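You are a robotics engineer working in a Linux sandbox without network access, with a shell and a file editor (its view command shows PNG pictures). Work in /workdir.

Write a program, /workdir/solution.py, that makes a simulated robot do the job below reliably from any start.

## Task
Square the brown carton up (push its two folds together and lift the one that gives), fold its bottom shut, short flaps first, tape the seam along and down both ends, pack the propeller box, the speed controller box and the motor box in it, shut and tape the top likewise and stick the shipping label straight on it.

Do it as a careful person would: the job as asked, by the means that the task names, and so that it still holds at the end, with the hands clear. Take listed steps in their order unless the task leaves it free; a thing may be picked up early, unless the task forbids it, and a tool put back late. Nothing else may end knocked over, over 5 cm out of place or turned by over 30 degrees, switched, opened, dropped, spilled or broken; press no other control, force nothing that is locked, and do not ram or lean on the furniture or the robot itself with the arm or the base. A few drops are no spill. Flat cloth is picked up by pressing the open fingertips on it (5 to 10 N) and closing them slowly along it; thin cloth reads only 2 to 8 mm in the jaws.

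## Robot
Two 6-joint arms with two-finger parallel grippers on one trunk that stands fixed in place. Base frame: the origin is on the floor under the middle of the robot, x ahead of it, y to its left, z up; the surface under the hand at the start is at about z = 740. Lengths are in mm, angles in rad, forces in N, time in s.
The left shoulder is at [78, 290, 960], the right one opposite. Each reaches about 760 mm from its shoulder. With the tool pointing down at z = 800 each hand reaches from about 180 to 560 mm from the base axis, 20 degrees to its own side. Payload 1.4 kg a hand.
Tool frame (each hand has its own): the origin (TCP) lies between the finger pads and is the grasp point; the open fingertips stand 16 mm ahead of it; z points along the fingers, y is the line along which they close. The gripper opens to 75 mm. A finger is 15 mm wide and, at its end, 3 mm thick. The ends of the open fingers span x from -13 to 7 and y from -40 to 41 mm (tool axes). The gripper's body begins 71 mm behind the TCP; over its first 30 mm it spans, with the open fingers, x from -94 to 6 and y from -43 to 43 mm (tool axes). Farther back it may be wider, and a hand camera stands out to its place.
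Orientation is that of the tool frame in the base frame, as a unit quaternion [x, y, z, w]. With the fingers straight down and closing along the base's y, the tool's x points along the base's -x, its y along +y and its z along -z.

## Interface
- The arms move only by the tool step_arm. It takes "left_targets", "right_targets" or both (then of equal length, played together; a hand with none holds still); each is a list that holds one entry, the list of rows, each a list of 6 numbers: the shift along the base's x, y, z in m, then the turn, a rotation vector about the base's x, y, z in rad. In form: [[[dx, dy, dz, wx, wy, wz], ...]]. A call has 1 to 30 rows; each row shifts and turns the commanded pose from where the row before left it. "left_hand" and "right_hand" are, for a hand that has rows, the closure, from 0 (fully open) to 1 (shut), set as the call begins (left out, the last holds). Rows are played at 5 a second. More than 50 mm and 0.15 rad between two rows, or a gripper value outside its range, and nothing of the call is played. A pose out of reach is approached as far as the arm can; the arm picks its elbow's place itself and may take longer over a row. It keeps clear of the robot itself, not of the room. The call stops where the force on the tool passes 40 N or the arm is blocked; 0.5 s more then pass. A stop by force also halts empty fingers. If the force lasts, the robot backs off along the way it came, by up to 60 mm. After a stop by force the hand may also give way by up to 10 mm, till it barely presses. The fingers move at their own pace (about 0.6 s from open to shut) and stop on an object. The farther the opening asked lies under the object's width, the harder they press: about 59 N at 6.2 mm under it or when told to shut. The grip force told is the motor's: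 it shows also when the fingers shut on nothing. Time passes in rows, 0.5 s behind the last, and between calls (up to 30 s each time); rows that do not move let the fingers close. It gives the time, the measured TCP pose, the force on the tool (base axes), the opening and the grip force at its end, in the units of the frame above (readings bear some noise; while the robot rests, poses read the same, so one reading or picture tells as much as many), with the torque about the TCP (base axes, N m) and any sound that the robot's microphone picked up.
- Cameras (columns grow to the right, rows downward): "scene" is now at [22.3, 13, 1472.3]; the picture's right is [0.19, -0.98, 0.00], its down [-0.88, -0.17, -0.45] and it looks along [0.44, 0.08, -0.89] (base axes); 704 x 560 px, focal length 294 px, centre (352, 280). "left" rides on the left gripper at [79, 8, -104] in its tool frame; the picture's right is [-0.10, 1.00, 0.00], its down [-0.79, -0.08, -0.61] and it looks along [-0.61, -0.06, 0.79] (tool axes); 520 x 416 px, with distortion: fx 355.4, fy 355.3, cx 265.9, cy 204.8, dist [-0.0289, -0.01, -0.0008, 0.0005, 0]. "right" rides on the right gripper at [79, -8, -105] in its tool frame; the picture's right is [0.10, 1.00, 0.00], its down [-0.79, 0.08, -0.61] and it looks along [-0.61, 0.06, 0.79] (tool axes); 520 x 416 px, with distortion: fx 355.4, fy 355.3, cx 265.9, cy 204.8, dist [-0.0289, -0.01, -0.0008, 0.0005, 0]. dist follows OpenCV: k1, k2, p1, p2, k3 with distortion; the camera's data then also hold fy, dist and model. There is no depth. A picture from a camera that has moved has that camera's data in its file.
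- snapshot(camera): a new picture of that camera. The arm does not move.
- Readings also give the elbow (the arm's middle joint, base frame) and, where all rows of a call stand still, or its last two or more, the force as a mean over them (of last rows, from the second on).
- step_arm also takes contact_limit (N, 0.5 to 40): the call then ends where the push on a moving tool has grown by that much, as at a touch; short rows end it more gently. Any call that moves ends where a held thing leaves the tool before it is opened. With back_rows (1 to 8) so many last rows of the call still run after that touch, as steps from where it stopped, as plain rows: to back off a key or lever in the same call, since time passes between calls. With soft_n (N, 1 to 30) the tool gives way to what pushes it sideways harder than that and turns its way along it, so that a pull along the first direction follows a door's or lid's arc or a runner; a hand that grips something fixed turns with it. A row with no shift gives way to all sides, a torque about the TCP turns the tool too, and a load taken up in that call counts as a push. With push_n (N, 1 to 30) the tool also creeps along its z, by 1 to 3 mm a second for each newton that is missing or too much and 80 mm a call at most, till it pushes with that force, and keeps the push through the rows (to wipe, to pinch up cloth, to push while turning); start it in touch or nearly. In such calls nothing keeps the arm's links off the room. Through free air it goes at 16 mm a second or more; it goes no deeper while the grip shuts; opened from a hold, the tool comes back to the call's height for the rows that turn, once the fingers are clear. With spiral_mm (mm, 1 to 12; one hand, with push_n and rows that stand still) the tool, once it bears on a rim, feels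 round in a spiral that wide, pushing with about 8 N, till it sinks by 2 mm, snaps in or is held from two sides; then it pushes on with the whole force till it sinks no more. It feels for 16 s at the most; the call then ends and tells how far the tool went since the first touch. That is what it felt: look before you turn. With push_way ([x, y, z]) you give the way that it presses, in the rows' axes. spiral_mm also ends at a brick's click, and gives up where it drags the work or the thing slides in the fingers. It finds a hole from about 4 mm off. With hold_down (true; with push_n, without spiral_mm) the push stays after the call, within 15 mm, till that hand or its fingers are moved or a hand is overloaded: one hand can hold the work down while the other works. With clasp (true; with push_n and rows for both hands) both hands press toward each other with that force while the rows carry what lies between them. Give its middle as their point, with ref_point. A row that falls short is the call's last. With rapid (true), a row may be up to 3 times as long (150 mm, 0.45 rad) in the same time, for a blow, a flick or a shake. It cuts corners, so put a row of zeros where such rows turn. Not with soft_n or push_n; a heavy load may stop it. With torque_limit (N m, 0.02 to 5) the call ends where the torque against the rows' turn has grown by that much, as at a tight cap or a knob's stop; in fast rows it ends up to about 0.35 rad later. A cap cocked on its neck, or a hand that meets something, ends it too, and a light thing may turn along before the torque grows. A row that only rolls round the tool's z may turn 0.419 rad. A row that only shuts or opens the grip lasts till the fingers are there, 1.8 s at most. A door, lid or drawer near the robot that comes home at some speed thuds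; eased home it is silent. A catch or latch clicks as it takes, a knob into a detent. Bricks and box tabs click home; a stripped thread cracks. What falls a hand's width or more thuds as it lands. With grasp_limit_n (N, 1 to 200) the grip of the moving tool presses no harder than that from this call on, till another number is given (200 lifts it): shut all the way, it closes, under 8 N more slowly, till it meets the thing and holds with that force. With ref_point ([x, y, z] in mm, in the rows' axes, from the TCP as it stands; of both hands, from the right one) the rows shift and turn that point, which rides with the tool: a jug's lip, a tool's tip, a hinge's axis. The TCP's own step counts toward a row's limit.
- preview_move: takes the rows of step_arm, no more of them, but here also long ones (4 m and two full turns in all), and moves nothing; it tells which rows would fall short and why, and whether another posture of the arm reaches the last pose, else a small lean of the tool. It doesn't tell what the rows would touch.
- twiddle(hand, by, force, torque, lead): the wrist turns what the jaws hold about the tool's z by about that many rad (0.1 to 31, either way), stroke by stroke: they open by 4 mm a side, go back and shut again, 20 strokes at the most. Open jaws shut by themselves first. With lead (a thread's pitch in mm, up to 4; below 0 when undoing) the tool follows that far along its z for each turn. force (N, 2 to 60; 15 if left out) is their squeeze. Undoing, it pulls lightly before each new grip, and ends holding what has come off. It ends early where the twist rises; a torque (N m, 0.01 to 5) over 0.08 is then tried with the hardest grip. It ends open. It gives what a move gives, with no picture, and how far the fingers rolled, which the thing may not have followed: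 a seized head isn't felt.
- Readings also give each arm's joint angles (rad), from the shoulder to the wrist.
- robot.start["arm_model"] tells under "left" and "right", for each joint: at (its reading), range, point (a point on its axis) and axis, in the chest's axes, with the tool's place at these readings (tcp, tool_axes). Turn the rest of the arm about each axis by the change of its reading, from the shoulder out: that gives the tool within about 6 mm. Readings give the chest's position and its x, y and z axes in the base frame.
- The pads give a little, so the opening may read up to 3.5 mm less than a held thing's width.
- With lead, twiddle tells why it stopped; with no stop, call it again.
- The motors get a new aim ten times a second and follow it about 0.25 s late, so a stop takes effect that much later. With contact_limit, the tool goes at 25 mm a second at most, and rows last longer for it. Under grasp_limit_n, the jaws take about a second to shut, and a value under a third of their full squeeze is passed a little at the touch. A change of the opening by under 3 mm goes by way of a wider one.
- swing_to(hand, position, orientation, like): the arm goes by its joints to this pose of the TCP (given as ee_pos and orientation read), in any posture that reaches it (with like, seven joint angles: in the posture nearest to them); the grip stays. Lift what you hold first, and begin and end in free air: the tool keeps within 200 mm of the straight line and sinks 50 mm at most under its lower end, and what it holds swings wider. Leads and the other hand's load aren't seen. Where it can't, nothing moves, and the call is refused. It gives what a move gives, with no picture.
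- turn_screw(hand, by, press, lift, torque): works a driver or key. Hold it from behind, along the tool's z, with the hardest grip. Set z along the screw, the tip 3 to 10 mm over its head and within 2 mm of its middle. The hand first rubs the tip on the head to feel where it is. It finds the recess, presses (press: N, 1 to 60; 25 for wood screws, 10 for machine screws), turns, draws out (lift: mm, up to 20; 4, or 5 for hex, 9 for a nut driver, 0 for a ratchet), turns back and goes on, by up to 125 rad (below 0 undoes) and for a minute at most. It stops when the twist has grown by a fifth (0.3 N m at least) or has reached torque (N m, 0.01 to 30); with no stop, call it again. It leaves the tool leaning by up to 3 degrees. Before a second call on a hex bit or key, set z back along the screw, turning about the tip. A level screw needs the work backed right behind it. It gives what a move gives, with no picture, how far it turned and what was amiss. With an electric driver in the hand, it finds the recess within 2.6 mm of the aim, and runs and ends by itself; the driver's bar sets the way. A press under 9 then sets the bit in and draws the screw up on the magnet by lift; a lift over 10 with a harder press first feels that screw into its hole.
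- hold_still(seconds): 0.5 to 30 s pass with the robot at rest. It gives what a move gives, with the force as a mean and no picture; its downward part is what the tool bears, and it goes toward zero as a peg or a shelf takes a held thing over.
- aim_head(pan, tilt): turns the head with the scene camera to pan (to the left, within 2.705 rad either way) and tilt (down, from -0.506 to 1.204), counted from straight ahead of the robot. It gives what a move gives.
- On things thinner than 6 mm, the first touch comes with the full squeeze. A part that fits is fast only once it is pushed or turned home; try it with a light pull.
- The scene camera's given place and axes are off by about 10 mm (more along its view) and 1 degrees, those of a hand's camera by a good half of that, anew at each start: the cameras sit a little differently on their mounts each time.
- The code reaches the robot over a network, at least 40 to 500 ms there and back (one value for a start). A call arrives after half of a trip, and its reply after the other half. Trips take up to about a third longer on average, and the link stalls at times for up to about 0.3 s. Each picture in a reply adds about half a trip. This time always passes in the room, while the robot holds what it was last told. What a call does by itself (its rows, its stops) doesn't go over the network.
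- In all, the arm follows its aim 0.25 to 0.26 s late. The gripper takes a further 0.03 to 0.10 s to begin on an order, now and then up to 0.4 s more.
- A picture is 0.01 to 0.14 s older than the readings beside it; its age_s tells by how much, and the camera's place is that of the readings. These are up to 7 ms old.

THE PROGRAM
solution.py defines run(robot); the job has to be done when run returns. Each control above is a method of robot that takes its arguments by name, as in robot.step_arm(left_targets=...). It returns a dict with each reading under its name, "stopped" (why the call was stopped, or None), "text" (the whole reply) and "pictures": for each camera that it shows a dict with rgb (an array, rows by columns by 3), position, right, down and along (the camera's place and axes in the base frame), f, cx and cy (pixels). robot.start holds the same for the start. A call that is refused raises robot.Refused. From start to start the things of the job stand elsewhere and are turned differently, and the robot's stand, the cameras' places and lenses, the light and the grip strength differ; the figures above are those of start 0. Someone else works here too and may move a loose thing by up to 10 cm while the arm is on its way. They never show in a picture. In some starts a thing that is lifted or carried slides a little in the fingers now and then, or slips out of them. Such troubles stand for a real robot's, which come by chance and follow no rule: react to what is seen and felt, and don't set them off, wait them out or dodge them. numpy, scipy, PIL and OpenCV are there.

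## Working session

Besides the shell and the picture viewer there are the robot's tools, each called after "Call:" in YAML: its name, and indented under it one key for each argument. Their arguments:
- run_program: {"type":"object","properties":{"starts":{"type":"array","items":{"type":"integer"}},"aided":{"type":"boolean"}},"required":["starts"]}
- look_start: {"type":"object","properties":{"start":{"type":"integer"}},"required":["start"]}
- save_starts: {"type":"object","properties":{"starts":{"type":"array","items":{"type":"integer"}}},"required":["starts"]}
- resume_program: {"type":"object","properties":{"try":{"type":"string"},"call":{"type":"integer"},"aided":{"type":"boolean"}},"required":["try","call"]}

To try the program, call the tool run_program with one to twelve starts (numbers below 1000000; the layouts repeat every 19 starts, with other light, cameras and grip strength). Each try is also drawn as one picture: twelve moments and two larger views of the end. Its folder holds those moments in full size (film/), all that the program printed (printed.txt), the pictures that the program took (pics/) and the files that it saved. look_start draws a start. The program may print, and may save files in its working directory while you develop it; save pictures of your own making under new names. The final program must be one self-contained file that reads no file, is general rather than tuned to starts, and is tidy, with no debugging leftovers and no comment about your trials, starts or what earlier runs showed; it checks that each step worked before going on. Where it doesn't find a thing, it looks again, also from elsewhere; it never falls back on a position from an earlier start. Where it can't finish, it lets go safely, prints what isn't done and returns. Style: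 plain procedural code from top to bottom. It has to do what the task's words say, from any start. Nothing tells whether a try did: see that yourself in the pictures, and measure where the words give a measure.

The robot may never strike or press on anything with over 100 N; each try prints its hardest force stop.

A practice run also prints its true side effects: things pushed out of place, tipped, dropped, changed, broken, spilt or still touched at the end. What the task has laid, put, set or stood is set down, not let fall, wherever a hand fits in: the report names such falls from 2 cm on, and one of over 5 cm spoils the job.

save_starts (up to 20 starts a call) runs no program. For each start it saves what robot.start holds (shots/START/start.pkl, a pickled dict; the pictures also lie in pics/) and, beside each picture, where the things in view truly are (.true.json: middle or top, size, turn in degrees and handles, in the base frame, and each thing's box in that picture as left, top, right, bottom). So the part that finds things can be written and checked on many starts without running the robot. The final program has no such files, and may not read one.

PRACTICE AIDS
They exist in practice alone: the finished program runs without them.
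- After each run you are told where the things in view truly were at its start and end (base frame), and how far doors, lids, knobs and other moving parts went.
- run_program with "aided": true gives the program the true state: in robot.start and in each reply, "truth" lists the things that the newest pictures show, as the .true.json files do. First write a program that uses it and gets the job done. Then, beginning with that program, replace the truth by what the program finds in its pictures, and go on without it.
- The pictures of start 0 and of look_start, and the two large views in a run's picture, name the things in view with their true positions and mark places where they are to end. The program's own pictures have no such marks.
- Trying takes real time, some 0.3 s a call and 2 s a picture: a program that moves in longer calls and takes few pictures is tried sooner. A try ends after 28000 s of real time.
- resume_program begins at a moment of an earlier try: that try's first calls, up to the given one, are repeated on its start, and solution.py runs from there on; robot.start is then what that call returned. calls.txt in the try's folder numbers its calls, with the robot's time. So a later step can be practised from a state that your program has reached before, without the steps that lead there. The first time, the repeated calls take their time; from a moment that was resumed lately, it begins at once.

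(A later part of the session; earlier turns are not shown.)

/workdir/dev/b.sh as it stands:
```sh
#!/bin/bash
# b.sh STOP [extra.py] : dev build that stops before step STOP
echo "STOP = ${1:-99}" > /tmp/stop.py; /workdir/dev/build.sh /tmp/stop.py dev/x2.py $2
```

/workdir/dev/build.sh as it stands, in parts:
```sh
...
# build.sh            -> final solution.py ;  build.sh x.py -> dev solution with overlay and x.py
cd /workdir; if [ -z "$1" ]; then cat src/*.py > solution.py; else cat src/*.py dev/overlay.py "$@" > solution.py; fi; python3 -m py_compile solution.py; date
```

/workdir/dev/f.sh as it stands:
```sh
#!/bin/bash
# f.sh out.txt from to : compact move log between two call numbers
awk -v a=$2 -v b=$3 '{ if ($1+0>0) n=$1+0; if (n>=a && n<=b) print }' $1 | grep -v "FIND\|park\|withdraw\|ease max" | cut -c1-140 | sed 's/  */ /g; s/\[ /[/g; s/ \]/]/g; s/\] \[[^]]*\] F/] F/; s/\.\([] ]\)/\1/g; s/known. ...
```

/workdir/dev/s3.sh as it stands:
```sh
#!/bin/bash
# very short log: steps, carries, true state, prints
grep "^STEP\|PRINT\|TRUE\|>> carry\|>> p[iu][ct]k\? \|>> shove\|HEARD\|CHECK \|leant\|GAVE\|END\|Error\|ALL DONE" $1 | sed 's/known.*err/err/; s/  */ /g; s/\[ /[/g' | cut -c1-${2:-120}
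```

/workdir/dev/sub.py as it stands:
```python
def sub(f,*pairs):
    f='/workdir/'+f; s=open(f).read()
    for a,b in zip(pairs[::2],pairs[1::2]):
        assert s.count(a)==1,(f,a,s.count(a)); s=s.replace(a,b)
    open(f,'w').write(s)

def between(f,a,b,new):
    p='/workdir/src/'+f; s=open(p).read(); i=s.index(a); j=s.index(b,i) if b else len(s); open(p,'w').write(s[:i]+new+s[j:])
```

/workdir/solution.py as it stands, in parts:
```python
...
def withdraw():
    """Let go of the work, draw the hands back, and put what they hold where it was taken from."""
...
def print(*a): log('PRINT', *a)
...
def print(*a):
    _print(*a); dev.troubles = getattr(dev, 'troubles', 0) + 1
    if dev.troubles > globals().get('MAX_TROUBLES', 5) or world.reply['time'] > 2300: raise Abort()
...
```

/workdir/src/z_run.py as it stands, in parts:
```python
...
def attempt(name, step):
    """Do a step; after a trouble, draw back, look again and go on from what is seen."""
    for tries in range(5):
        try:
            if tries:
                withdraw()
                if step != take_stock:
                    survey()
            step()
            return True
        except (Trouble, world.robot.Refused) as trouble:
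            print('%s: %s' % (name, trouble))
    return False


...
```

View /workdir/runs/056_start48/film.png

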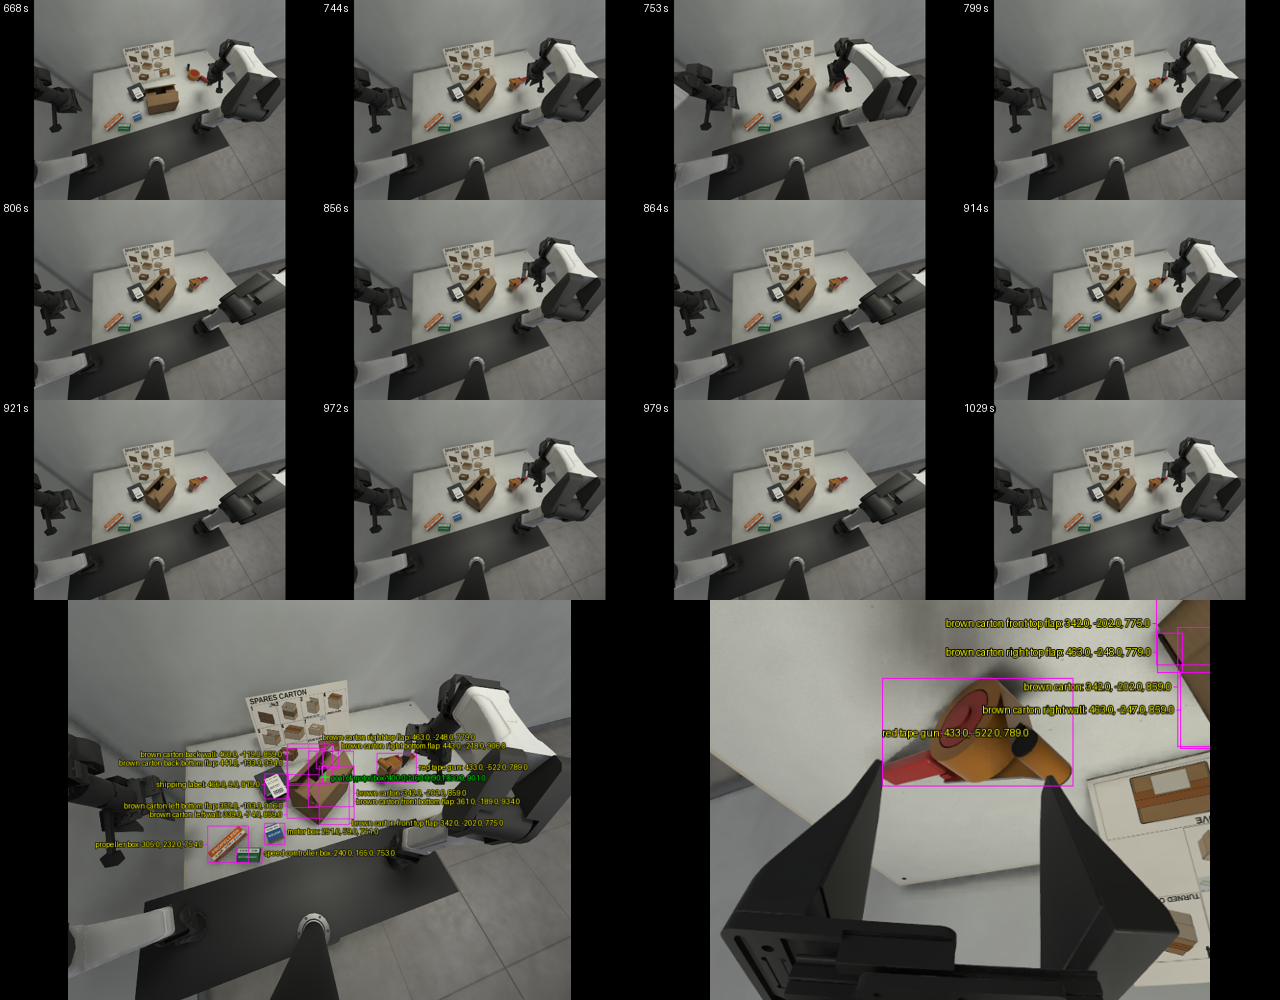

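```bash
cd /workdir; sed -n 1,400p runs/054_start48/out.txt | grep -A12 ">> pick tape gun" | head -24 | cut -c1-170; cat /tmp/dall_out.txt; ps aux | grep dry3 | head -4
```

```text
 262  >> pick tape gun right
 263  712 come_over r [ 484. -613.  843.] e [-3.6  1.8 -4.3] [ 0.7  0.6 -0.2] F [0.3 0.2 0.2] w48
 264    FIND right tape gun [ 524.6 -571.3   31.1] q 0.88 err [10.6 -1.3  1.1]
 265  715 pick r [ 501. -602.  771.] e [-3.6 -0.1 -6.4] [ 0.5  0.2 -0.2] F [0.2 0.7 0.3] w48
 266  716 settle r [ 501. -602.  771.] e [-2.6 -1.6 -2.6] [ 0.3  0.3 -0.2] F [ 0.8  0.4 -0.4] w48
 267  718 settle r [ 501. -602.  771.] e [1.7 0.5 0.6] [-0.2 -0.2  0.2] F [-0.5 -0.2  0.4] w48
 268  720 pick r [ 501. -602.  771.] e [ 1.4 -0.6  0.5] [-0.6 -0.1 -0.2] F [-0.8  0.1  0.8] w22
 269  723 pick r [ 501. -602.  831.] e [4.  1.3 6.5] [-0.9 -0.4  0.1] F [-1.2 -0.5  0.5] w22
 269  >> hold_flaps_down
      !! stopped in row 19 (right hand): the held thing left the tool; the commanded pose is now the measured one
 270  727 approach r [ 497. -287.  939.] e [ 49.1 -18.1  72.1] [ 50.6  59.  -56.9] F [-0.2 -1.  -2.6] w0
 270  727 approach l [ 370. -120. 1005.] e [-0.5 -0.  -2.8] [ 0.5  0.2 -0.2] F [-0.6  2.   2.1] w74
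PRINT tape the bottom: stopped in row 19 (right hand): the held thing left the tool; the commanded pose is now the measured one
--
 362  >> pick tape gun right
 363  987 come_over r [ 575. -577.  842.] e [2.8 1.1 0.5] [0.3 0.  0.1] F [ 0.5 -0.6 -0.2] w48
 364    FIND right tape gun [ 581.6 -523.5   89.9] q 0.87 err [10.6 -1.5  0.9]
 365  990 pick r [ 598. -577.  771.] e [-0.3 -2.   4.1] [-0.1 -0.1 -0.2] F [ 0.8 -0.  -1. ] w48
 366  992 settle r [ 598. -577.  771.] e [-1.  -2.5  4.2] [-0.3 -0.1 -0.5] F [ 0.7  0.1 -1.1] w48
 367  993 settle r [ 598. -577.  771.] e [-1.7 -2.   2.8] [-0.1  0.1 -0.5] F [ 0.7  0.  -0.8] w48
 368  995 settle r [ 598. -577.  771.] e [-0.2 -2.5  2.6] [-0.2  0.1 -0.1] F [ 0.8 -0.1 -0.8] w48
 369  996 settle r [ 598. -577.  771.] e [-0.5 -1.7  2.9] [-0.3  0.1  0.1] F [ 0.6 -0.1 -0.8] w48
 370  998 pick r [ 598. -577.  771.] e [-1.8 -1.7 11.5] [-1.3  0.6  0. ] F [ 1.9 -1.2 -3.7] w23
 371 1000 pick r [ 598. -577.  831.] e [  8.6   9.4 -10.9] [ 0.3 -0.4  1.8] F [-2.6 -0.9  2.9] w22
agent    15225  0.0  0.0   3660  2408 ?        S    08:40   0:00 xargs -P2 -I{} python3 /workdir/dev/dry3.py {} 1
agent    15446  0.0  0.0   4320  2664 ?        S    08:52   0:00 grep dry3
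```

```bash
cd /workdir; python3 - <<'E'
exec(open('/workdir/dev/sub.py').read())
sub('src/z_run.py', """            break
    withdraw()
""", """            break
    try:
        withdraw()
    except (Trouble, robot.Refused) as trouble:
        print('The hands are not drawn back: %s' % trouble)
""")
E
sed -i 's#then cat src/\*.py > solution.py#then cat src/*.py | grep -v "world.quality" > solution.py#' dev/build.sh; cat dev/build.sh; rm runs/054_start48/ckpt/06_0277_741.5.pkl; dev/b.sh 99
```

```text
#!/bin/bash
# build.sh            -> final solution.py ;  build.sh x.py -> dev solution with overlay and x.py
cd /workdir; if [ -z "$1" ]; then cat src/*.py | grep -v "world.quality" > solution.py; else cat src/*.py dev/overlay.py "$@" > solution.py; fi; python3 -m py_compile solution.py; date
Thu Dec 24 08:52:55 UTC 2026
```

Call:
run_program:
  starts: [44,47,51,56,58,59]
  aided: true

```text
start 44: the program ran to its end; ended at 1859 s after 695 calls; force stops 0; side effects: none; picture: runs/057_start44/film.png
truly, at the start (base frame, mm): propeller box middle [245.0, 144.0, 754.0], turned -178.0 degrees; brown carton inside top [290.0, -153.0, 813.0], turned -50.0 degrees; speed controller box middle [413.0, 236.0, 753.0], turned -4.0 degrees; motor box middle [306.0, 309.0, 761.0], turned -148.0 degrees; shipping label middle [383.0, 74.0, 815.0], turned -68.0 degrees; brown carton left wall middle [300.0, -99.0, 748.0], turned to 2.0 degrees (shut 90.0, open 0.0); brown carton left bottom flap middle [238.0, -150.0, 748.0], turned to 0.0 degrees (shut 90.0, open 0.0); brown carton front bottom flap middle [258.0, -180.0, 742.0], turned to 0.0 degrees (shut 90.0, open 0.0); brown carton left top flap middle [361.0, -48.0, 748.0], turned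 to 0.0 degrees (shut 90.0, open 0.0); brown carton front top flap middle [386.0, -72.0, 742.0], turned to 0.0 degrees (shut 90.0, open 0.0); brown carton back wall middle [412.0, -233.0, 751.0], turned to 178.0 degrees (shut 90.0, open 0.0); brown carton back bottom flap middle [348.0, -287.0, 751.0], turned to 0.0 degrees (shut 90.0, open 0.0); brown carton back top flap middle [476.0, -179.0, 751.0], turned to 0.0 degrees (shut 90.0, open 0.0); label feeder middle [413.0, 86.0, 777.0], turned -68.0 degrees; carton leaflet middle [673.0, -95.0, 873.0], turned -94.0 degrees; red tape gun middle [340.0, -524.0, 769.0], turned 15.0 degrees
truly, at the end (base frame, mm): motor box middle [423.0, -174.0, 766.0], turned -143.0 degrees; shipping label middle [457.0, -131.0, 840.0], turned -141.0 degrees; red tape gun middle [341.0, -520.0, 769.0], turned 14.0 degrees; brown carton back top flap middle [402.0, -173.0, 838.0], turned to 89.9 degrees (shut 90.0, open 0.0); brown carton back wall middle [374.0, -195.0, 790.0], turned to 90.3 degrees (shut 90.0, open 0.0); brown carton right top flap middle [474.0, -208.0, 834.0], turned to 90.0 degrees (shut 90.0, open 0.0); label feeder middle [413.0, 86.0, 777.0], turned -68.0 degrees; brown carton right wall middle [495.0, -237.0, 790.0], turned to 89.7 degrees (shut 90.0, open 0.0); brown carton front top flap middle [460.0, -129.0, 838.0], turned to 90.3 degrees (shut 90.0, open 0.0); brown carton left top flap middle [388.0, -94.0, 834.0], turned to 90.0 degrees (shut 90.0, open 0.0); brown carton left wall middle [366.0, -66.0, 790.0], turned to 89.7 degrees (shut 90.0, open 0.0)
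truly, parts that move: brown carton left wall turns from 90 (shut) to 0 (open) degrees: 2 at the start, 2 to 135 on the way, 89.7 at the end; brown carton left bottom flap turns from 90 (shut) to 0 (open) degrees: 0 at the start, 0 to 142.9 on the way, 89.7 at the end; brown carton front bottom flap turns from 90 (shut) to 0 (open) degrees: 0 at the start, -1.5 to 90.3 on the way, 90 at the end; brown carton left top flap turns from 90 (shut) to 0 (open) degrees: 0 at the start, -1.5 to 139.4 on the way, 90 at the end; brown carton front top flap turns from 90 (shut) to 0 (open) degrees: 0 at the start, 0 to 90.3 on the way, 90.3 at the end; brown carton back wall turns from 90 (shut) to 0 (open) degrees: 178 at the start, 45 to 178 on the way, 90.3 at the end; brown carton back bottom flap turns from 90 (shut) to 0 (open) degrees: 0 at the start, -1.5 to 90.3 on the way, 90 at the end; brown carton back top flap turns from 90 (shut) to 0 (open) degrees: 0 at the start, -0.1 to 90.3 on the way, 89.9 at the end

start 47: the program ran to its end; ended at 1471 s after 632 calls; force stops 0; side effects: none; picture: runs/057_start47/film.png
truly, at the start (base frame, mm): brown carton middle [361.0, -205.0, 742.0], turned -115.0 degrees; propeller box middle [362.0, 176.0, 754.0], turned -31.0 degrees; brown carton inside top [323.0, -187.0, 813.0], turned -115.0 degrees; speed controller box middle [236.0, 198.0, 753.0], turned 112.0 degrees; motor box middle [272.0, 28.0, 761.0], turned 32.0 degrees; shipping label middle [498.0, 42.0, 815.0], turned -65.0 degrees; brown carton left wall middle [376.0, -173.0, 748.0], turned to 2.0 degrees (shut 90.0, open 0.0); brown carton left bottom flap middle [304.0, -139.0, 748.0], turned to 0.0 degrees (shut 90.0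, open 0.0); brown carton front bottom flap middle [285.0, -169.0, 742.0], turned to 0.0 degrees (shut 90.0, open 0.0); brown carton left top flap middle [449.0, -207.0, 748.0], turned to 0.0 degrees (shut 90.0, open 0.0); brown carton front top flap middle [437.0, -240.0, 742.0], turned to 0.0 degrees (shut 90.0, open 0.0); brown carton back wall middle [302.0, -331.0, 751.0], turned to 178.0 degrees (shut 90.0, open 0.0); brown carton back bottom flap middle [226.0, -296.0, 751.0], turned to 0.0 degrees (shut 90.0, open 0.0); brown carton back top flap middle [378.0, -367.0, 751.0], turned to 0.0 degrees (shut 90.0, open 0.0); label feeder middle [528.0, 56.0, 777.0], turned -65.0 degrees; carton leaflet middle [679.0, -333.0, 873.0], turned -92.0 degrees
truly, at the end (base frame, mm): brown carton middle [498.0, -254.0, 790.0], turned -80.0 degrees; propeller box middle [467.0, -260.0, 761.0], turned 98.0 degrees; motor box middle [410.0, -287.0, 767.0], turned 11.0 degrees; shipping label middle [460.0, -259.0, 840.0], turned -170.0 degrees; brown carton right top flap middle [440.0, -338.0, 834.0], turned to 90.0 degrees (shut 90.0, open 0.0); brown carton back top flap middle [392.0, -276.0, 838.0], turned to 89.9 degrees (shut 90.0, open 0.0); brown carton right wall middle [447.0, -373.0, 790.0], turned to 88.7 degrees (shut 90.0, open 0.0); brown carton back wall middle [357.0, -282.0, 790.0], turned to 91.3 degrees (shut 90.0, open 0.0); red tape gun middle [384.0, -564.0, 769.0], turned 28.0 degrees; brown carton front top flap middle [463.0, -260.0, 838.0], turned to 90.3 degrees (shut 90.0, open 0.0); brown carton left top flap middle [415.0, -198.0, 834.0], turned to 90.0 degrees (shut 90.0, open 0.0); brown carton left wall middle [408.0, -163.0, 790.0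], turned to 88.7 degrees (shut 90.0, open 0.0); label feeder middle [528.0, 56.0, 777.0], turned -65.0 degrees; carton leaflet middle [679.0, -333.0, 873.0], turned -92.0 degrees
truly, parts that move: brown carton left wall turns from 90 (shut) to 0 (open) degrees: 2 at the start, 2 to 135 on the way, 88.7 at the end; brown carton left bottom flap turns from 90 (shut) to 0 (open) degrees: 0 at the start, 0 to 146.6 on the way, 89.7 at the end; brown carton front bottom flap turns from 90 (shut) to 0 (open) degrees: 0 at the start, -1.5 to 90.3 on the way, 89.9 at the end; brown carton left top flap turns from 90 (shut) to 0 (open) degrees: 0 at the start, -1.5 to 145.1 on the way, 90 at the end; brown carton front top flap turns from 90 (shut) to 0 (open) degrees: 0 at the start, 0 to 90.3 on the way, 90.3 at the end; brown carton back wall turns from 90 (shut) to 0 (open) degrees: 178 at the start, 45 to 178 on the way, 91.3 at the end; brown carton back bottom flap turns from 90 (shut) to 0 (open) degrees: 0 at the start, -1.5 to 90.3 on the way, 90 at the end; brown carton back top flap turns from 90 (shut) to 0 (open) degrees: 0 at the start, -0.8 to 90.3 on the way, 89.9 at the end

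start 51: the program ran to its end; ended at 1572 s after 657 calls; force stops 0; side effects: none; picture: runs/057_start51/film.png
truly, at the start (base frame, mm): brown carton middle [365.0, -180.0, 742.0], turned -90.0 degrees; propeller box middle [278.0, 204.0, 754.0], turned -5.0 degrees; brown carton inside top [323.0, -180.0, 813.0], turned -90.0 degrees; speed controller box middle [349.0, 105.0, 753.0], turned 49.0 degrees; motor box middle [240.0, -21.0, 761.0], turned 166.0 degrees; shipping label middle [468.0, 50.0, 815.0], turned -90.0 degrees; brown carton left wall middle [365.0, -145.0, 748.0], turned to 2.0 degrees (shut 90.0, open 0.0); brown carton left top flap middle [445.0, -145.0, 748.0], turned to 0.0 degrees (shut 90.0, open 0.0); brown carton front top flap middle [449.0, -180.0, 742.0], turned to 0.0 degrees (shut 90.0, open 0.0); brown carton left bottom flap middle [285.0, -145.0, 748.0], turned to 0.0 degrees (shut 90.0, open 0.0); brown carton back wall middle [365.0, -320.0, 751.0], turned to 178.0 degrees (shut 90.0, open 0.0); brown carton front bottom flap middle [281.0, -180.0, 742.0], turned to 0.0 degrees (shut 90.0, open 0.0); brown carton back top flap middle [449.0, -320.0, 751.0], turned to 0.0 degrees (shut 90.0, open 0.0); brown carton back bottom flap middle [281.0, -320.0, 751.0], turned to 0.0 degrees (shut 90.0, open 0.0); label feeder middle [501.0, 50.0, 777.0], turned -90.0 degrees; carton leaflet middle [699.0, -250.0, 873.0], turned -90.0 degrees
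truly, at the end (base frame, mm): motor box middle [427.0, -193.0, 766.0], turned -141.0 degrees; shipping label middle [459.0, -145.0, 840.0], turned -141.0 degrees; red tape gun middle [390.0, -540.0, 769.0], turned 9.0 degrees; brown carton back top flap middle [405.0, -191.0, 838.0], turned to 89.9 degrees (shut 90.0, open 0.0); brown carton back wall middle [378.0, -214.0, 790.0], turned to 89.6 degrees (shut 90.0, open 0.0); brown carton right top flap middle [479.0, -224.0, 834.0], turned to 89.9 degrees (shut 90.0, open 0.0); brown carton right wall middle [501.0, -252.0, 790.0], turned to 90.4 degrees (shut 90.0, open 0.0); brown carton front top flap middle [462.0, -147.0, 838.0], turned to 90.3 degrees (shut 90.0, open 0.0); brown carton left top flap middle [389.0, -114.0, 834.0], turned to 89.9 degrees (shut 90.0, open 0.0); label feeder middle [501.0, 50.0, 777.0], turned -90.0 degrees; brown carton left wall middle [366.0, -86.0, 790.0], turned to 90.4 degrees (shut 90.0, open 0.0)
truly, parts that move: brown carton left wall turns from 90 (shut) to 0 (open) degrees: 2 at the start, 2 to 135 on the way, 90.4 at the end; brown carton left top flap turns from 90 (shut) to 0 (open) degrees: 0 at the start, -1.5 to 143.9 on the way, 89.9 at the end; brown carton front top flap turns from 90 (shut) to 0 (open) degrees: 0 at the start, -0.2 to 90.4 on the way, 90.3 at the end; brown carton left bottom flap turns from 90 (shut) to 0 (open) degrees: 0 at the start, 0 to 144 on the way, 89.7 at the end; brown carton back wall turns from 90 (shut) to 0 (open) degrees: 178 at the start, 45 to 178 on the way, 89.6 at the end; brown carton front bottom flap turns from 90 (shut) to 0 (open) degrees: 0 at the start, 0 to 90.4 on the way, 90 at the end; brown carton back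 top flap turns from 90 (shut) to 0 (open) degrees: 0 at the start, -0.7 to 90.3 on the way, 89.9 at the end; brown carton back bottom flap turns from 90 (shut) to 0 (open) degrees: 0 at the start, 0 to 90.3 on the way, 90 at the end

start 56: the program ran to its end; ended at 1630 s after 715 calls; force stops 0; side effects: none; picture: runs/057_start56/film.png
truly, at the start (base frame, mm): propeller box middle [397.0, 234.0, 754.0], turned 100.0 degrees; brown carton inside top [420.0, -195.0, 813.0], turned -99.0 degrees; speed controller box middle [304.0, 22.0, 753.0], turned 97.0 degrees; motor box middle [273.0, -154.0, 761.0], turned 173.0 degrees; shipping label middle [480.0, 58.0, 815.0], turned -74.0 degrees; brown carton back bottom flap middle [356.0, -326.0, 751.0], turned to 0.0 degrees (shut 90.0, open 0.0); brown carton front bottom flap middle [378.0, -188.0, 742.0], turned to 0.0 degrees (shut 90.0, open 0.0); brown carton back wall middle [439.0, -339.0, 751.0], turned to 178.0 degrees (shut 90.0, open 0.0); brown carton left bottom flap middle [388.0, -154.0, 748.0], turned to 0.0 degrees (shut 90.0, open 0.0); brown carton left wall middle [467.0, -166.0, 748.0], turned to 2.0 degrees (shut 90.0, open 0.0); brown carton back top flap middle [522.0, -353.0, 751.0], turned to 0.0 degrees (shut 90.0, open 0.0); brown carton front top flap middle [544.0, -214.0, 742.0], turned to 0.0 degrees (shut 90.0, open 0.0); brown carton left top flap middle [546.0, -179.0, 748.0], turned to 0.0 degrees (shut 90.0, open 0.0); label feeder middle [511.0, 68.0, 777.0], turned -74.0 degrees; red tape gun middle [399.0, -568.0, 769.0], turned 16.0 degrees; carton leaflet middle [757.0, -227.0, 873.0], turned -88.0 degrees
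truly, at the end (base frame, mm): brown carton middle [498.0, -217.0, 790.0], turned -71.0 degrees; motor box middle [414.0, -260.0, 766.0], turned 109.0 degrees; shipping label middle [457.0, -226.0, 840.0], turned -162.0 degrees; brown carton right top flap middle [452.0, -309.0, 834.0], turned to 89.9 degrees (shut 90.0, open 0.0); brown carton back top flap middle [396.0, -254.0, 838.0], turned to 89.9 degrees (shut 90.0, open 0.0); brown carton back wall middle [362.0, -265.0, 790.0], turned to 91.0 degrees (shut 90.0, open 0.0); red tape gun middle [395.0, -566.0, 769.0], turned 17.0 degrees; brown carton right wall middle [464.0, -343.0, 790.0], turned to 89.0 degrees (shut 90.0, open 0.0); brown carton front top flap middle [464.0, -229.0, 838.0], turned to 90.2 degrees (shut 90.0, open 0.0); brown carton left top flap middle [408.0, -174.0, 834.0], turned to 89.9 degrees (shut 90.0, open 0.0); brown carton left wall middle [396.0, -140.0, 790.0], turned to 89.0 degrees (shut 90.0, open 0.0); label feeder middle [511.0, 68.0, 777.0], turned -73.0 degrees
truly, parts that move: brown carton back bottom flap turns from 90 (shut) to 0 (open) degrees: 0 at the start, -0.2 to 90.3 on the way, 89.9 at the end; brown carton front bottom flap turns from 90 (shut) to 0 (open) degrees: 0 at the start, 0 to 90.3 on the way, 89.9 at the end; brown carton back wall turns from 90 (shut) to 0 (open) degrees: 178 at the start, 45 to 178 on the way, 91 at the end; brown carton left bottom flap turns from 90 (shut) to 0 (open) degrees: 0 at the start, 0 to 146 on the way, 89.7 at the end; brown carton left wall turns from 90 (shut) to 0 (open) degrees: 2 at the start, 2 to 135 on the way, 89 at the end; brown carton back top flap turns from 90 (shut) to 0 (open) degrees: 0 at the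 start, -0.4 to 90.3 on the way, 89.9 at the end; brown carton front top flap turns from 90 (shut) to 0 (open) degrees: 0 at the start, 0 to 90.3 on the way, 90.2 at the end; brown carton left top flap turns from 90 (shut) to 0 (open) degrees: 0 at the start, -2.1 to 145 on the way, 89.9 at the end

start 58: the program ran to its end; ended at 883 s after 350 calls; force stops 0; side effects: none; picture: runs/057_start58/film.png
truly, at the start (base frame, mm): brown carton middle [496.0, -140.0, 742.0], turned -93.0 degrees; propeller box middle [468.0, 75.0, 754.0], turned -103.0 degrees; brown carton inside top [454.0, -138.0, 813.0], turned -93.0 degrees; speed controller box middle [396.0, 284.0, 753.0], turned 81.0 degrees; motor box middle [327.0, 28.0, 761.0], turned -6.0 degrees; shipping label middle [550.0, 207.0, 815.0], turned -93.0 degrees; brown carton left bottom flap middle [418.0, -101.0, 748.0], turned to 0.0 degrees (shut 90.0, open 0.0); brown carton front bottom flap middle [412.0, -136.0, 742.0], turned to 0.0 degrees (shut 90.0, open 0.0); brown carton left wall middle [498.0, -105.0, 748.0], turned to 2.0 degrees (shut 90.0, open 0.0); brown carton back bottom flap middle [405.0, -275.0, 751.0], turned to 0.0 degrees (shut 90.0, open 0.0); brown carton back wall middle [488.0, -280.0, 751.0], turned to 178.0 degrees (shut 90.0, open 0.0); label feeder middle [583.0, 206.0, 777.0], turned -93.0 degrees; brown carton left top flap middle [578.0, -110.0, 748.0], turned to 0.0 degrees (shut 90.0, open 0.0); brown carton front top flap middle [580.0, -145.0, 742.0], turned to 0.0 degrees (shut 90.0, open 0.0); brown carton back top flap middle [572.0, -285.0, 751.0], turned to 0.0 degrees (shut 90.0, open 0.0)
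truly, at the end (base frame, mm): brown carton middle [368.0, -199.0, 856.0], turned -51.0 degrees; propeller box middle [445.0, 188.0, 754.0], turned -3.0 degrees; brown carton inside top [424.0, -155.0, 900.0], turned -51.0 degrees; speed controller box middle [396.0, 284.0, 753.0], turned 81.0 degrees; motor box middle [330.0, 119.0, 761.0], turned -2.0 degrees; shipping label middle [550.0, 207.0, 815.0], turned -93.0 degrees; red tape gun middle [446.0, -713.0, 769.0], turned 15.0 degrees; label feeder middle [583.0, 206.0, 777.0], turned -93.0 degrees; brown carton left wall middle [358.0, -72.0, 858.0], turned to 89.1 degrees (shut 90.0, open 0.0)
truly, parts that move: brown carton left bottom flap turns from 90 (shut) to 0 (open) degrees: 0 at the start, 0 to 144.9 on the way, 87.5 at the end; brown carton front bottom flap turns from 90 (shut) to 0 (open) degrees: 0 at the start, -1.5 to 72.2 on the way, 38.9 at the end; brown carton left wall turns from 90 (shut) to 0 (open) degrees: 2 at the start, 2 to 135 on the way, 89.1 at the end; brown carton back bottom flap turns from 90 (shut) to 0 (open) degrees: 0 at the start, -1.5 to 71.5 on the way, 40.6 at the end; brown carton back wall turns from 90 (shut) to 0 (open) degrees: 178 at the start, 45 to 178 on the way, 90.9 at the end; brown carton left top flap turns from 90 (shut) to 0 (open) degrees: 0 at the start, -4.5 to 0.3 on the way, -1.3 at the end; brown carton front top flap turns from 90 (shut) to 0 (open) degrees: 0 at the start, -50.5 to 2.2 on the way, -19.2 at the end; brown carton back top flap turns from 90 (shut) to 0 (open) degrees: 0 at the start, -1.4 to 2.1 on the way, 0.4 at the end

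start 59: the program ran to its end; ended at 1528 s after 628 calls; force stops 0; side effects: none; picture: runs/057_start59/film.png
truly, at the start (base frame, mm): brown carton middle [440.0, -151.0, 742.0], turned -90.0 degrees; propeller box middle [415.0, 105.0, 754.0], turned -93.0 degrees; brown carton inside top [398.0, -151.0, 813.0], turned -90.0 degrees; speed controller box middle [299.0, 194.0, 753.0], turned 64.0 degrees; motor box middle [341.0, 30.0, 761.0], turned -88.0 degrees; shipping label middle [518.0, 100.0, 815.0], turned -90.0 degrees; brown carton front bottom flap middle [356.0, -151.0, 742.0], turned to 0.0 degrees (shut 90.0, open 0.0); brown carton left bottom flap middle [360.0, -116.0, 748.0], turned to 0.0 degrees (shut 90.0, open 0.0); brown carton back bottom flap middle [356.0, -291.0, 751.0], turned to 0.0 degrees (shut 90.0, open 0.0); brown carton left wall middle [440.0, -116.0, 748.0], turned to 2.0 degrees (shut 90.0, open 0.0); brown carton back wall middle [440.0, -291.0, 751.0], turned to 178.0 degrees (shut 90.0, open 0.0); brown carton front top flap middle [524.0, -151.0, 742.0], turned to 0.0 degrees (shut 90.0, open 0.0); brown carton left top flap middle [520.0, -116.0, 748.0], turned to 0.0 degrees (shut 90.0, open 0.0); brown carton back top flap middle [524.0, -291.0, 751.0], turned to 0.0 degrees (shut 90.0, open 0.0); label feeder middle [551.0, 100.0, 777.0], turned -90.0 degrees; red tape gun middle [439.0, -491.0, 769.0], turned 10.0 degrees
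truly, at the end (base frame, mm): motor box middle [448.0, -148.0, 766.0], turned -139.0 degrees; shipping label middle [483.0, -103.0, 840.0], turned -141.0 degrees; red tape gun middle [441.0, -491.0, 769.0], turned 10.0 degrees; brown carton back wall middle [399.0, -176.0, 790.0], turned to 91.1 degrees (shut 90.0, open 0.0); brown carton back top flap middle [426.0, -153.0, 838.0], turned to 90.0 degrees (shut 90.0, open 0.0); brown carton right wall middle [522.0, -210.0, 790.0], turned to 88.9 degrees (shut 90.0, open 0.0); label feeder middle [551.0, 100.0, 777.0], turned -90.0 degrees; brown carton front top flap middle [480.0, -104.0, 838.0], turned to 90.3 degrees (shut 90.0, open 0.0); brown carton left top flap middle [407.0, -74.0, 834.0], turned to 89.9 degrees (shut 90.0, open 0.0); brown carton left wall middle [384.0, -47.0, 790.0], turned to 88.9 degrees (shut 90.0, open 0.0)
truly, parts that move: brown carton front bottom flap turns from 90 (shut) to 0 (open) degrees: 0 at the start, -1.5 to 90.4 on the way, 89.9 at the end; brown carton left bottom flap turns from 90 (shut) to 0 (open) degrees: 0 at the start, 0 to 142 on the way, 89.7 at the end; brown carton back bottom flap turns from 90 (shut) to 0 (open) degrees: 0 at the start, -1.5 to 90.2 on the way, 89.9 at the end; brown carton left wall turns from 90 (shut) to 0 (open) degrees: 2 at the start, 2 to 135 on the way, 88.9 at the end; brown carton back wall turns from 90 (shut) to 0 (open) degrees: 178 at the start, 45 to 178 on the way, 91.1 at the end; brown carton front top flap turns from 90 (shut) to 0 (open) degrees: 0 at the start, -0.2 to 90.3 on the way, 90.3 at the end; brown carton left top flap turns from 90 (shut) to 0 (open) degrees: 0 at the start, -1.5 to 144.8 on the way,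 89.9 at the end; brown carton back top flap turns from 90 (shut) to 0 (open) degrees: 0 at the start, -0.3 to 90.4 on the way, 90 at the end
```

```bash
cd /workdir; cat /tmp/dall_out.txt; for d in runs/057*; do echo == $d; grep "PRINT\|GAVE\|ABORT\|leant\|CHECK label\|>> drag\|END\|Error\|ALL DONE" $d/out.txt | cut -c1-200; done
```

```text
10 OK cpu 108 sim 1189 calls 389 views 58 carries 10 picks 10 ['arms 3', 'arms 5', 'arms 7', 'arms 9', 'l-label feeder -10', 'l-label feeder -4']
14 OK cpu 127 sim 1290 calls 420 views 67 carries 10 picks 12 ['arms 10', 'arms 4', 'arms 6', 'arms 7', 'l-label feeder -5', 'l-label feeder 0']
1 OK cpu 99 sim 1202 calls 396 views 63 carries 7 picks 13 ['arms 4', 'arms 6', 'arms 7', 'arms 9', 'l-label feeder -2', 'l-label feeder -8']
0 OK cpu 122 sim 1155 calls 379 views 58 carries 9 picks 10 ['arms 10', 'arms 4', 'arms 6', 'arms 7', 'l-label feeder -11', 'l-label feeder -6']
3 OK cpu 111 sim 1193 calls 390 views 60 carries 9 picks 11 ['arms 10', 'arms 4', 'arms 6', 'arms 7', 'l-label feeder -5', 'l-label feeder 0']
2 OK cpu 130 sim 1175 calls 387 views 58 carries 10 picks 10 ['arms 10', 'arms 4', 'arms 6', 'arms 7', 'l-label feeder -4', 'l-label feeder -9']
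4 OK cpu 114 sim 1231 calls 402 views 63 carries 9 picks 12 ['arms 10', 'arms 4', 'arms 6', 'arms 8', 'l-label feeder -10', 'l-label feeder -4']
5 OK cpu 127 sim 1169 calls 386 views 58 carries 10 picks 10 ['arms 10', 'arms 4', 'arms 6', 'arms 7', 'l-label feeder -2', 'l-label feeder -7']
6 OK cpu 125 sim 1212 calls 398 views 60 carries 11 picks 10 ['arms 4', 'arms 5', 'arms 9', 'l-fix -0', 'l-fix 1', 'l-fix 2']
7 OK cpu 115 sim 1265 calls 420 views 64 carries 11 picks 12 ['arms 3', 'arms 5', 'arms 7', 'arms 8', 'l-label feeder -10', 'l-label feeder -4']
8 OK cpu 120 sim 1161 calls 384 views 60 carries 8 picks 11 ['arms 4', 'arms 6', 'arms 7', 'arms 9', 'l-label feeder -3', 'l-label feeder -8']
9 OK cpu 112 sim 1182 calls 387 views 58 carries 10 picks 10 ['arms 4', 'arms 6', 'arms 8', 'l-label feeder -3', 'l-label feeder -9']
11 OK cpu 183 sim 1222 calls 399 views 63 carries 10 picks 11 ['arms 10', 'arms 4', 'arms 6', 'arms 7', 'l-label feeder -10', 'l-label feeder -5']
12 OK cpu 252 sim 1186 calls 391 views 60 carries 9 picks 11 ['arms 10', 'arms 4', 'arms 6', 'arms 7', 'l-label feeder -13', 'l-label feeder -7']
13 OK cpu 309 sim 1206 calls 399 views 61 carries 10 picks 11 ['arms 4', 'arms 6', 'arms 8', 'arms 9', 'l-label feeder -11', 'l-label feeder -5']
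15 OK cpu 266 sim 1163 calls 380 views 57 carries 9 picks 10 ['arms 10', 'arms 4', 'arms 6', 'arms 7', 'l-label feeder -1', 'l-label feeder -6']
16 OK cpu 162 sim 1223 calls 399 views 60 carries 11 picks 10 ['arms 4', 'arms 5', 'arms 9', 'l-label feeder -11', 'l-label feeder -5']
17 OK cpu 183 sim 1249 calls 412 views 65 carries 10 picks 12 ['arms 3', 'arms 6', 'arms 7', 'arms 9', 'l-label feeder -1', 'l-label feeder -7']
18 OK cpu 147 sim 1217 calls 398 views 60 carries 10 picks 11 ['arms 4', 'arms 6', 'arms 8', 'arms 9', 'l-label feeder -10', 'l-label feeder -4']
== runs/057_start44
PRINT tape the bottom: a finger has missed its flap
      CHECK label [ 31.5  50.5 -88.5] [('shipping label', [457.0, -131.0, 840.0], -141.0)] [ 437.4 -156.2   36.6]
ALL DONE
END time 1858 calls 695 cpu 172
== runs/057_start47
      CHECK label [ 34.   54.  -90.8] [('shipping label', [460.0, -259.0, 840.0], -170.0)] [ 432.3 -261.8   10.9]
ALL DONE
END time 1471 calls 632 cpu 178
== runs/057_start51
      CHECK label [ 39.5  54.5 -93. ] [('shipping label', [459.0, -145.0, 840.0], -141.0)] [ 438.1 -173.9   39.3]
ALL DONE
END time 1572 calls 657 cpu 172
== runs/057_start56
PRINT tape the top: the tape gun is not in the hand
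PRINT tape the top: stopped in row 1 (right hand): the held thing left the tool; the commanded pose is now the measured one
      CHECK label [ 35.  56. -90.] [('shipping label', [457.0, -226.0, 840.0], -162.0)] [ 432.2 -237.1   19.2]
ALL DONE
END time 1630 calls 715 cpu 185
== runs/057_start58
PRINT make room: the propeller box is not where it was seen
PRINT fold the long bottom flaps: a long flap does not give way
PRINT fold the long bottom flaps: a long flap does not stay bent
PRINT fold the long bottom flaps: a long flap does not stay bent
PRINT tape the bottom: stopped in row 8 (right hand): the held thing left the tool; the commanded pose is now the measured one
PRINT tape the bottom: stopped in row 9 (right hand): the held thing left the tool; the commanded pose is now the measured one
ABORTED
END time 883 calls 350 cpu 126
== runs/057_start59
      CHECK label [ 43.5  50.5 -92.6] [('shipping label', [483.0, -103.0, 840.0], -141.0)] [ 441.  -130.    40.2]
ALL DONE
END time 1528 calls 628 cpu 169
```

```bash
cd /workdir; dev/s3.sh runs/057_start58/out.txt 150 | head -150
```

```text
STEP 0 find the things cpu 1
STEP 1 make room cpu 16
 71 >> pick propeller box left
PRINT make room: the propeller box is not where it was seen
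 TRUE T0 [491.7 -210.1 -3.2] wall 2 flaps [0 0 0 0 1 0 0 0] err [-8.4 8.7 0.9]
 82 >> pick motor box left
 88 >> put motor box left [320. 125. 0.]
 96 >> pick tape gun right
 103 >> put tape gun right [450. -695. 10.]
 TRUE T0 [491.9 -210. -3.1] wall 2 flaps [0 0 0 0 1 0 0 0] err [-8.9 8.7 1. ]
STEP 2 square the carton up cpu 77
 115 >> pick propeller box left
 124 >> put propeller box left [420. 200. 0.]
 TRUE T0 [491.9 -210. -3.1] wall 2 flaps [0 0 0 0 2 0 0 -1] err [-9.1 8.8 1.1]
 TRUE T0 [495.3 -134.5 -4.4] wall 91 flaps [0 0 0 0 2 0 0 0] err [-9. 8.8 0.7]
STEP 3 stand it on its head cpu 85
 163 >> carry <lambda> 1
 TRUE T1 [395.2 -116.9 4.8] wall 86 flaps [0 1 0 1 1 0 0 0] err [-7.5 5. 0.9]
STEP 4 fold the short bottom flaps cpu 92
 TRUE T1 [395. -117.2 4.3] wall 87 flaps [-2 87 -1 88 2 0 0 0] err [-7.9 5.7 0.9]
STEP 5 fold the long bottom flaps cpu 94
 TRUE T1 [399.3 -115.2 5.5] wall 88 flaps [41 87 -1 88 1 0 0 0] err [-8.1 5.7 0.9]
PRINT fold the long bottom flaps: a long flap does not give way
 TRUE T1 [405.3 -113.1 20.1] wall 88 flaps [41 87 26 87 -18 1 0 -1] err [-9.8 6.2 1.2]
 TRUE T1 [411.3 -103.6 25.2] wall 90 flaps [39 87 39 88 -21 2 0 -1] err [-28.9 1.1 0.9]
PRINT fold the long bottom flaps: a long flap does not stay bent
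 TRUE T1 [411.3 -103.6 25.2] wall 90 flaps [39 87 39 88 -21 2 0 -1] err [-27.5 1.8 0.8]
 251 >> carry long_folding
 TRUE T1 [425.8 -178.1 -1.8] wall 89 flaps [39 87 39 88 -21 1 1 2] err [-26.1 10.3 0.7]
 TRUE T1 [434.8 -160.6 8.7] wall 91 flaps [39 87 41 88 -20 1 0 1] err [-24.1 6.9 0.8]
PRINT fold the long bottom flaps: a long flap does not stay bent
 TRUE T1 [434.8 -160.6 8.7] wall 91 flaps [39 87 41 88 -20 1 0 1] err [-22.4 6.5 0.9]
 TRUE T1 [440.3 -143.7 17.3] wall 91 flaps [39 87 41 88 -19 1 0 1] err [-19.2 5.7 0.6]
STEP 6 tape the bottom cpu 112
 308 >> carry taping
 TRUE T1 [425. -155.2 38.9] wall 89 flaps [39 87 41 88 -19 1 -1 0] err [-10.6 6.6 0.9]
 320 >> pick tape gun right
PRINT tape the bottom: stopped in row 8 (right hand): the held thing left the tool; the commanded pose is now the measured one
 TRUE T1 [425.1 -155.3 38.9] wall 89 flaps [39 87 41 88 -19 1 -1 0] err [-10.3 6.7 1. ]
 341 >> pick tape gun right
PRINT tape the bottom: stopped in row 9 (right hand): the held thing left the tool; the commanded pose is now the measured one
END time 883 calls 350 cpu 126
```

View /workdir/runs/057_start58/film.png

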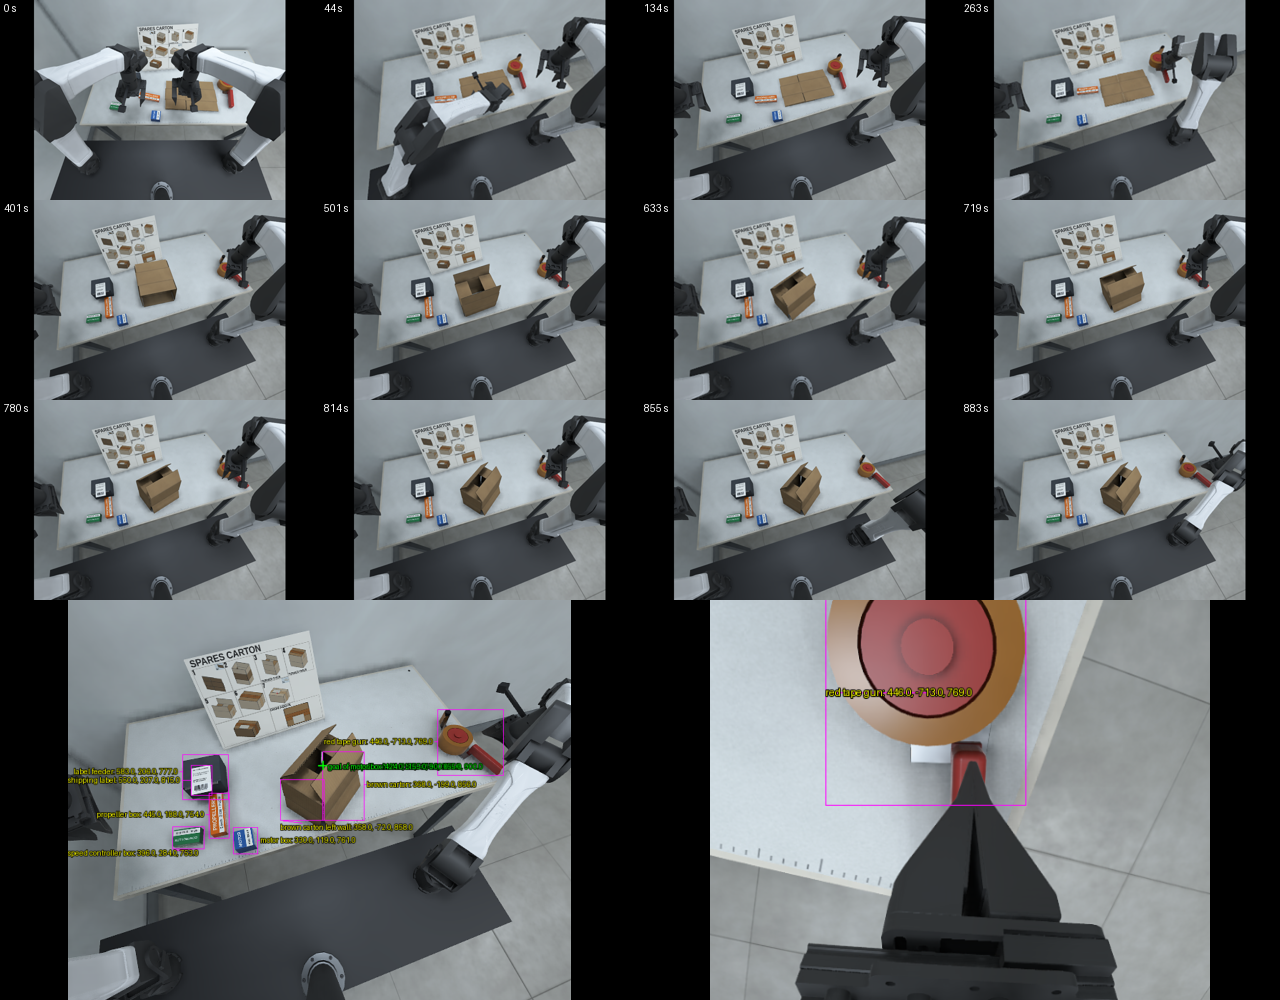

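```bash
cd /workdir; dev/f.sh runs/057_start58/out.txt 66 82 | cut -c1-150; echo ...; dev/f.sh runs/057_start58/out.txt 96 108 | cut -c1-150; echo ...; dev/f.sh runs/057_start58/out.txt 190 225 | cut -c1-150; echo ...; dev/f.sh runs/057_start58/out.txt 320 350 | cut -c1-150
```

```text
CHECKPOINT step 1 call 70
STEP 1 make room cpu 16
 70 >> put_aside propeller box
 70 >> relocate propeller box
 71 >> pick propeller box left
72  come_over l [452 63 822] e [-3.7 0.1 -4.6] F [0.4 0.6 1.5] w64
PRINT make room: the propeller box is not where it was seen
 81 SEEN T0 [483.4 -201.4 -2.3] wall 2 flaps [1 -1 1 0 1 0 0 0] q 0.7916604832310504
 TRUE T0 [491.7 -210.1 -3.2] wall 2 flaps [0 0 0 0 1 0 0 0] err [-8.4 8.7 0.9]
 81 >> put_aside motor box
 81 >> relocate motor box
 82 >> pick motor box left
...
 96 >> pick tape gun right
97  come_over r [441 -459 836] e [-2.1 0.8 -2.3] F [0.2 0.1 0.6] w48
99  pick r [478 -467 771] e [-2.2 1.2 -2.7] F [-0.3 0 0.9] w48
100  settle r [478 -467 771] e [1.9 -1.5 0.5] F [-0.1 0.2 0.2] w48
101  settle r [478 -467 771] e [-0.8 0.2 -1.6] F [-0.3 0.1 0.7] w48
102  pick r [478 -467 771] e [-1.3 0.1 -1.3] F [-0.2 0 0.5] w22
103  pick r [478 -467 831] e [2 -0.9 3] F [-0.1 -0.1 -0.8] w22
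 103 >> put tape gun right [450 -695 10]
104  put r [400 -721 831] e [-5.3 -2.6 -3.2] F [0.5 1.1 0.5] w22
105  let_go r [400 -721 779] e [-6 -2.6 -3.6] F [0.9 0.9 0.3] w22
106  settle r [400 -721 779] e [3.7 1.1 1.4] F [-0.9 -0.4 0.4] w22
107  settle r [400 -721 779] e [-0.3 1.5 -1.5] F [-0.2 -0.1 0.5] w22
108  let_go r [400 -721 771] e [-2.2 3.6 -1.1] F [0.7 -0.7 -1.5] w22
...
 190 >> arrange long_folding
 << arrange [None]
191  approach l [302 32 975] e [-0 1.1 -2.7] F [-0 -0.6 -0] w34
193  work l [308 -30 957] e [-0 1.3 -1.8] F [-0.2 0 0.3] w34
194  bend_long_fl l [308 -30 957] e [-0.1 0.5 -1.6] F [-0.1 -0 0.2] w2
195  work l [308 -30 957] e [-1.1 0.8 -3.6] F [-0.2 0.4 -6.8] w2
196  work l [318 -29 956] e [-1.8 1.2 -3.6] F [-0.1 0.7 -6.3] w2
197  work l [328 -29 952] e [-0.4 1.7 -3.2] F [-0.1 -0.3 -6.3] w2
198  work l [337 -28 947] e [-1 1.5 -3.6] F [0.2 -0.5 -5.8] w2
199  work l [345 -27 940] e [-0 2.1 -3.2] F [0.2 -1.2 -5.5] w2
200  work l [351 -27 932] e [-0.6 2 -3.3] F [0.2 -1.2 -5.5] w2
201  work l [355 -26 922] e [-1.1 2.2 -3.4] F [0.3 -1.3 -4.2] w2
203  work l [342 -27 943] e [0.1 1.4 -1.6] F [0.1 -1 -0.1] w2
204  bend_long_fl l [342 -27 943] e [-0.5 2.2 -4.1] F [-0 -0.9 0.3] w24
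205  work l [349 36 956] e [1.2 0.1 -2.3] F [0.2 -0.3 0.8] w24
 207 SEEN T1 [391.2 -109.5 6.4] wall 88 flaps [40 86 -1 86 1 1 0 0] q 0.765856527231311
 TRUE T1 [399.3 -115.2 5.5] wall 88 flaps [41 87 -1 88 1 0 0 0] err [-8.1 5.7 0.9]
 207 >> arrange long_folding
 << arrange [None]
208  approach l [446 42 975] e [0.9 1.1 -2.4] F [-0.2 -0.4 -0.1] w34
210  work l [453 -20 957] e [-0.3 0.6 -2.7] F [-0 0.1 0.8] w34
211  bend_long_fl l [453 -20 957] e [-0.1 0.5 -2.3] F [-0 0.1 0.7] w2
212  work l [453 -20 957] e [0.6 0.9 -3.8] F [-0.5 0.5 -6.2] w2
213  work l [443 -21 956] e [0.7 1.7 -4.2] F [0.2 -1 -7.2] w2
214  work l [433 -22 952] e [0.1 1.1 -3.6] F [0.3 -0.8 -7] w2
215  work l [424 -23 947] e [0.3 1 -4] F [0.4 -1 -7.3] w2
216  work l [416 -24 940] e [-0 1.6 -3.8] F [1.4 -2.4 -7.3] w2
217  work l [410 -25 932] e [-2.4 -0.1 6.9] F [7.8 -10.2 -8.7] w3
218  work l [406 -25 922] e [-0.4 -3.3 27.1] F [7.2 -9.3 -8.9] w3
PRINT fold the long bottom flaps: a long flap does not give way
...
 320 >> pick tape gun right
321  come_over r [396 -713 843] e [0.5 -2.3 -2.1] F [-0.2 0.5 0.4] w48
323  pick r [416 -710 771] e [-2.8 4.4 -7.3] F [0 -0 0.9] w48
324  settle r [416 -710 771] e [0.2 -1.8 -0.1] F [-0.1 0.3 0.2] w48
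325  pick r [416 -710 771] e [0.5 -2.5 0.5] F [-0.1 0.4 0.2] w22
 !! stopped in row 8 (right hand): the held thing left the tool; the commanded pose is now the measured one
326  pick r [416 -710 831] e [14.4 -10.6 28.6] F [0.3 -1.5 -8.2] w0
PRINT tape the bottom: stopped in row 8 (right hand): the held thing left the tool; the commanded pose is now the measured one
 334 SEEN T1 [414.8 -148.5 39.9] wall 89 flaps [37 86 41 86 -15 1 -1 0] q 0.7560229737251802
 TRUE T1 [425.1 -155.3 38.9] wall 89 flaps [39 87 41 88 -19 1 -1 0] err [-10.3 6.7 1]
 337 >> arrange taping
 << arrange [None]
 341 >> pick tape gun right
342  come_over r [395 -720 843] e [1.4 -0.9 -2.8] F [-0.9 0.7 1.1] w48
344  pick r [414 -716 771] e [-0.8 1.4 -3.7] F [-0.1 0.1 0.5] w48
345  settle r [414 -716 771] e [-0.8 3.2 -3.4] F [-0.2 -0.2 0.6] w48
346  settle r [414 -716 771] e [2.4 -4.4 6.6] F [0.5 -0.3 -1.2] w48
347  settle r [414 -716 771] e [-2 2.8 -3.8] F [-0.1 0.2 0.5] w48
348  settle r [414 -716 771] e [-0.4 -0.8 0.2] F [0.1 0.2 -0.2] w48
349  pick r [414 -716 771] e [0.2 -2.7 0.7] F [-0.1 0.5 -0] w22
 !! stopped in row 9 (right hand): the held thing left the tool; the commanded pose is now the measured one
350  pick r [414 -716 831] e [13.5 -7 27.4] F [1.7 -1 -10] w0
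PRINT tape the bottom: stopped in row 9 (right hand): the held thing left the tool; the commanded pose is now the measured one
ABORTED
END time 883 calls 350 cpu 126
```

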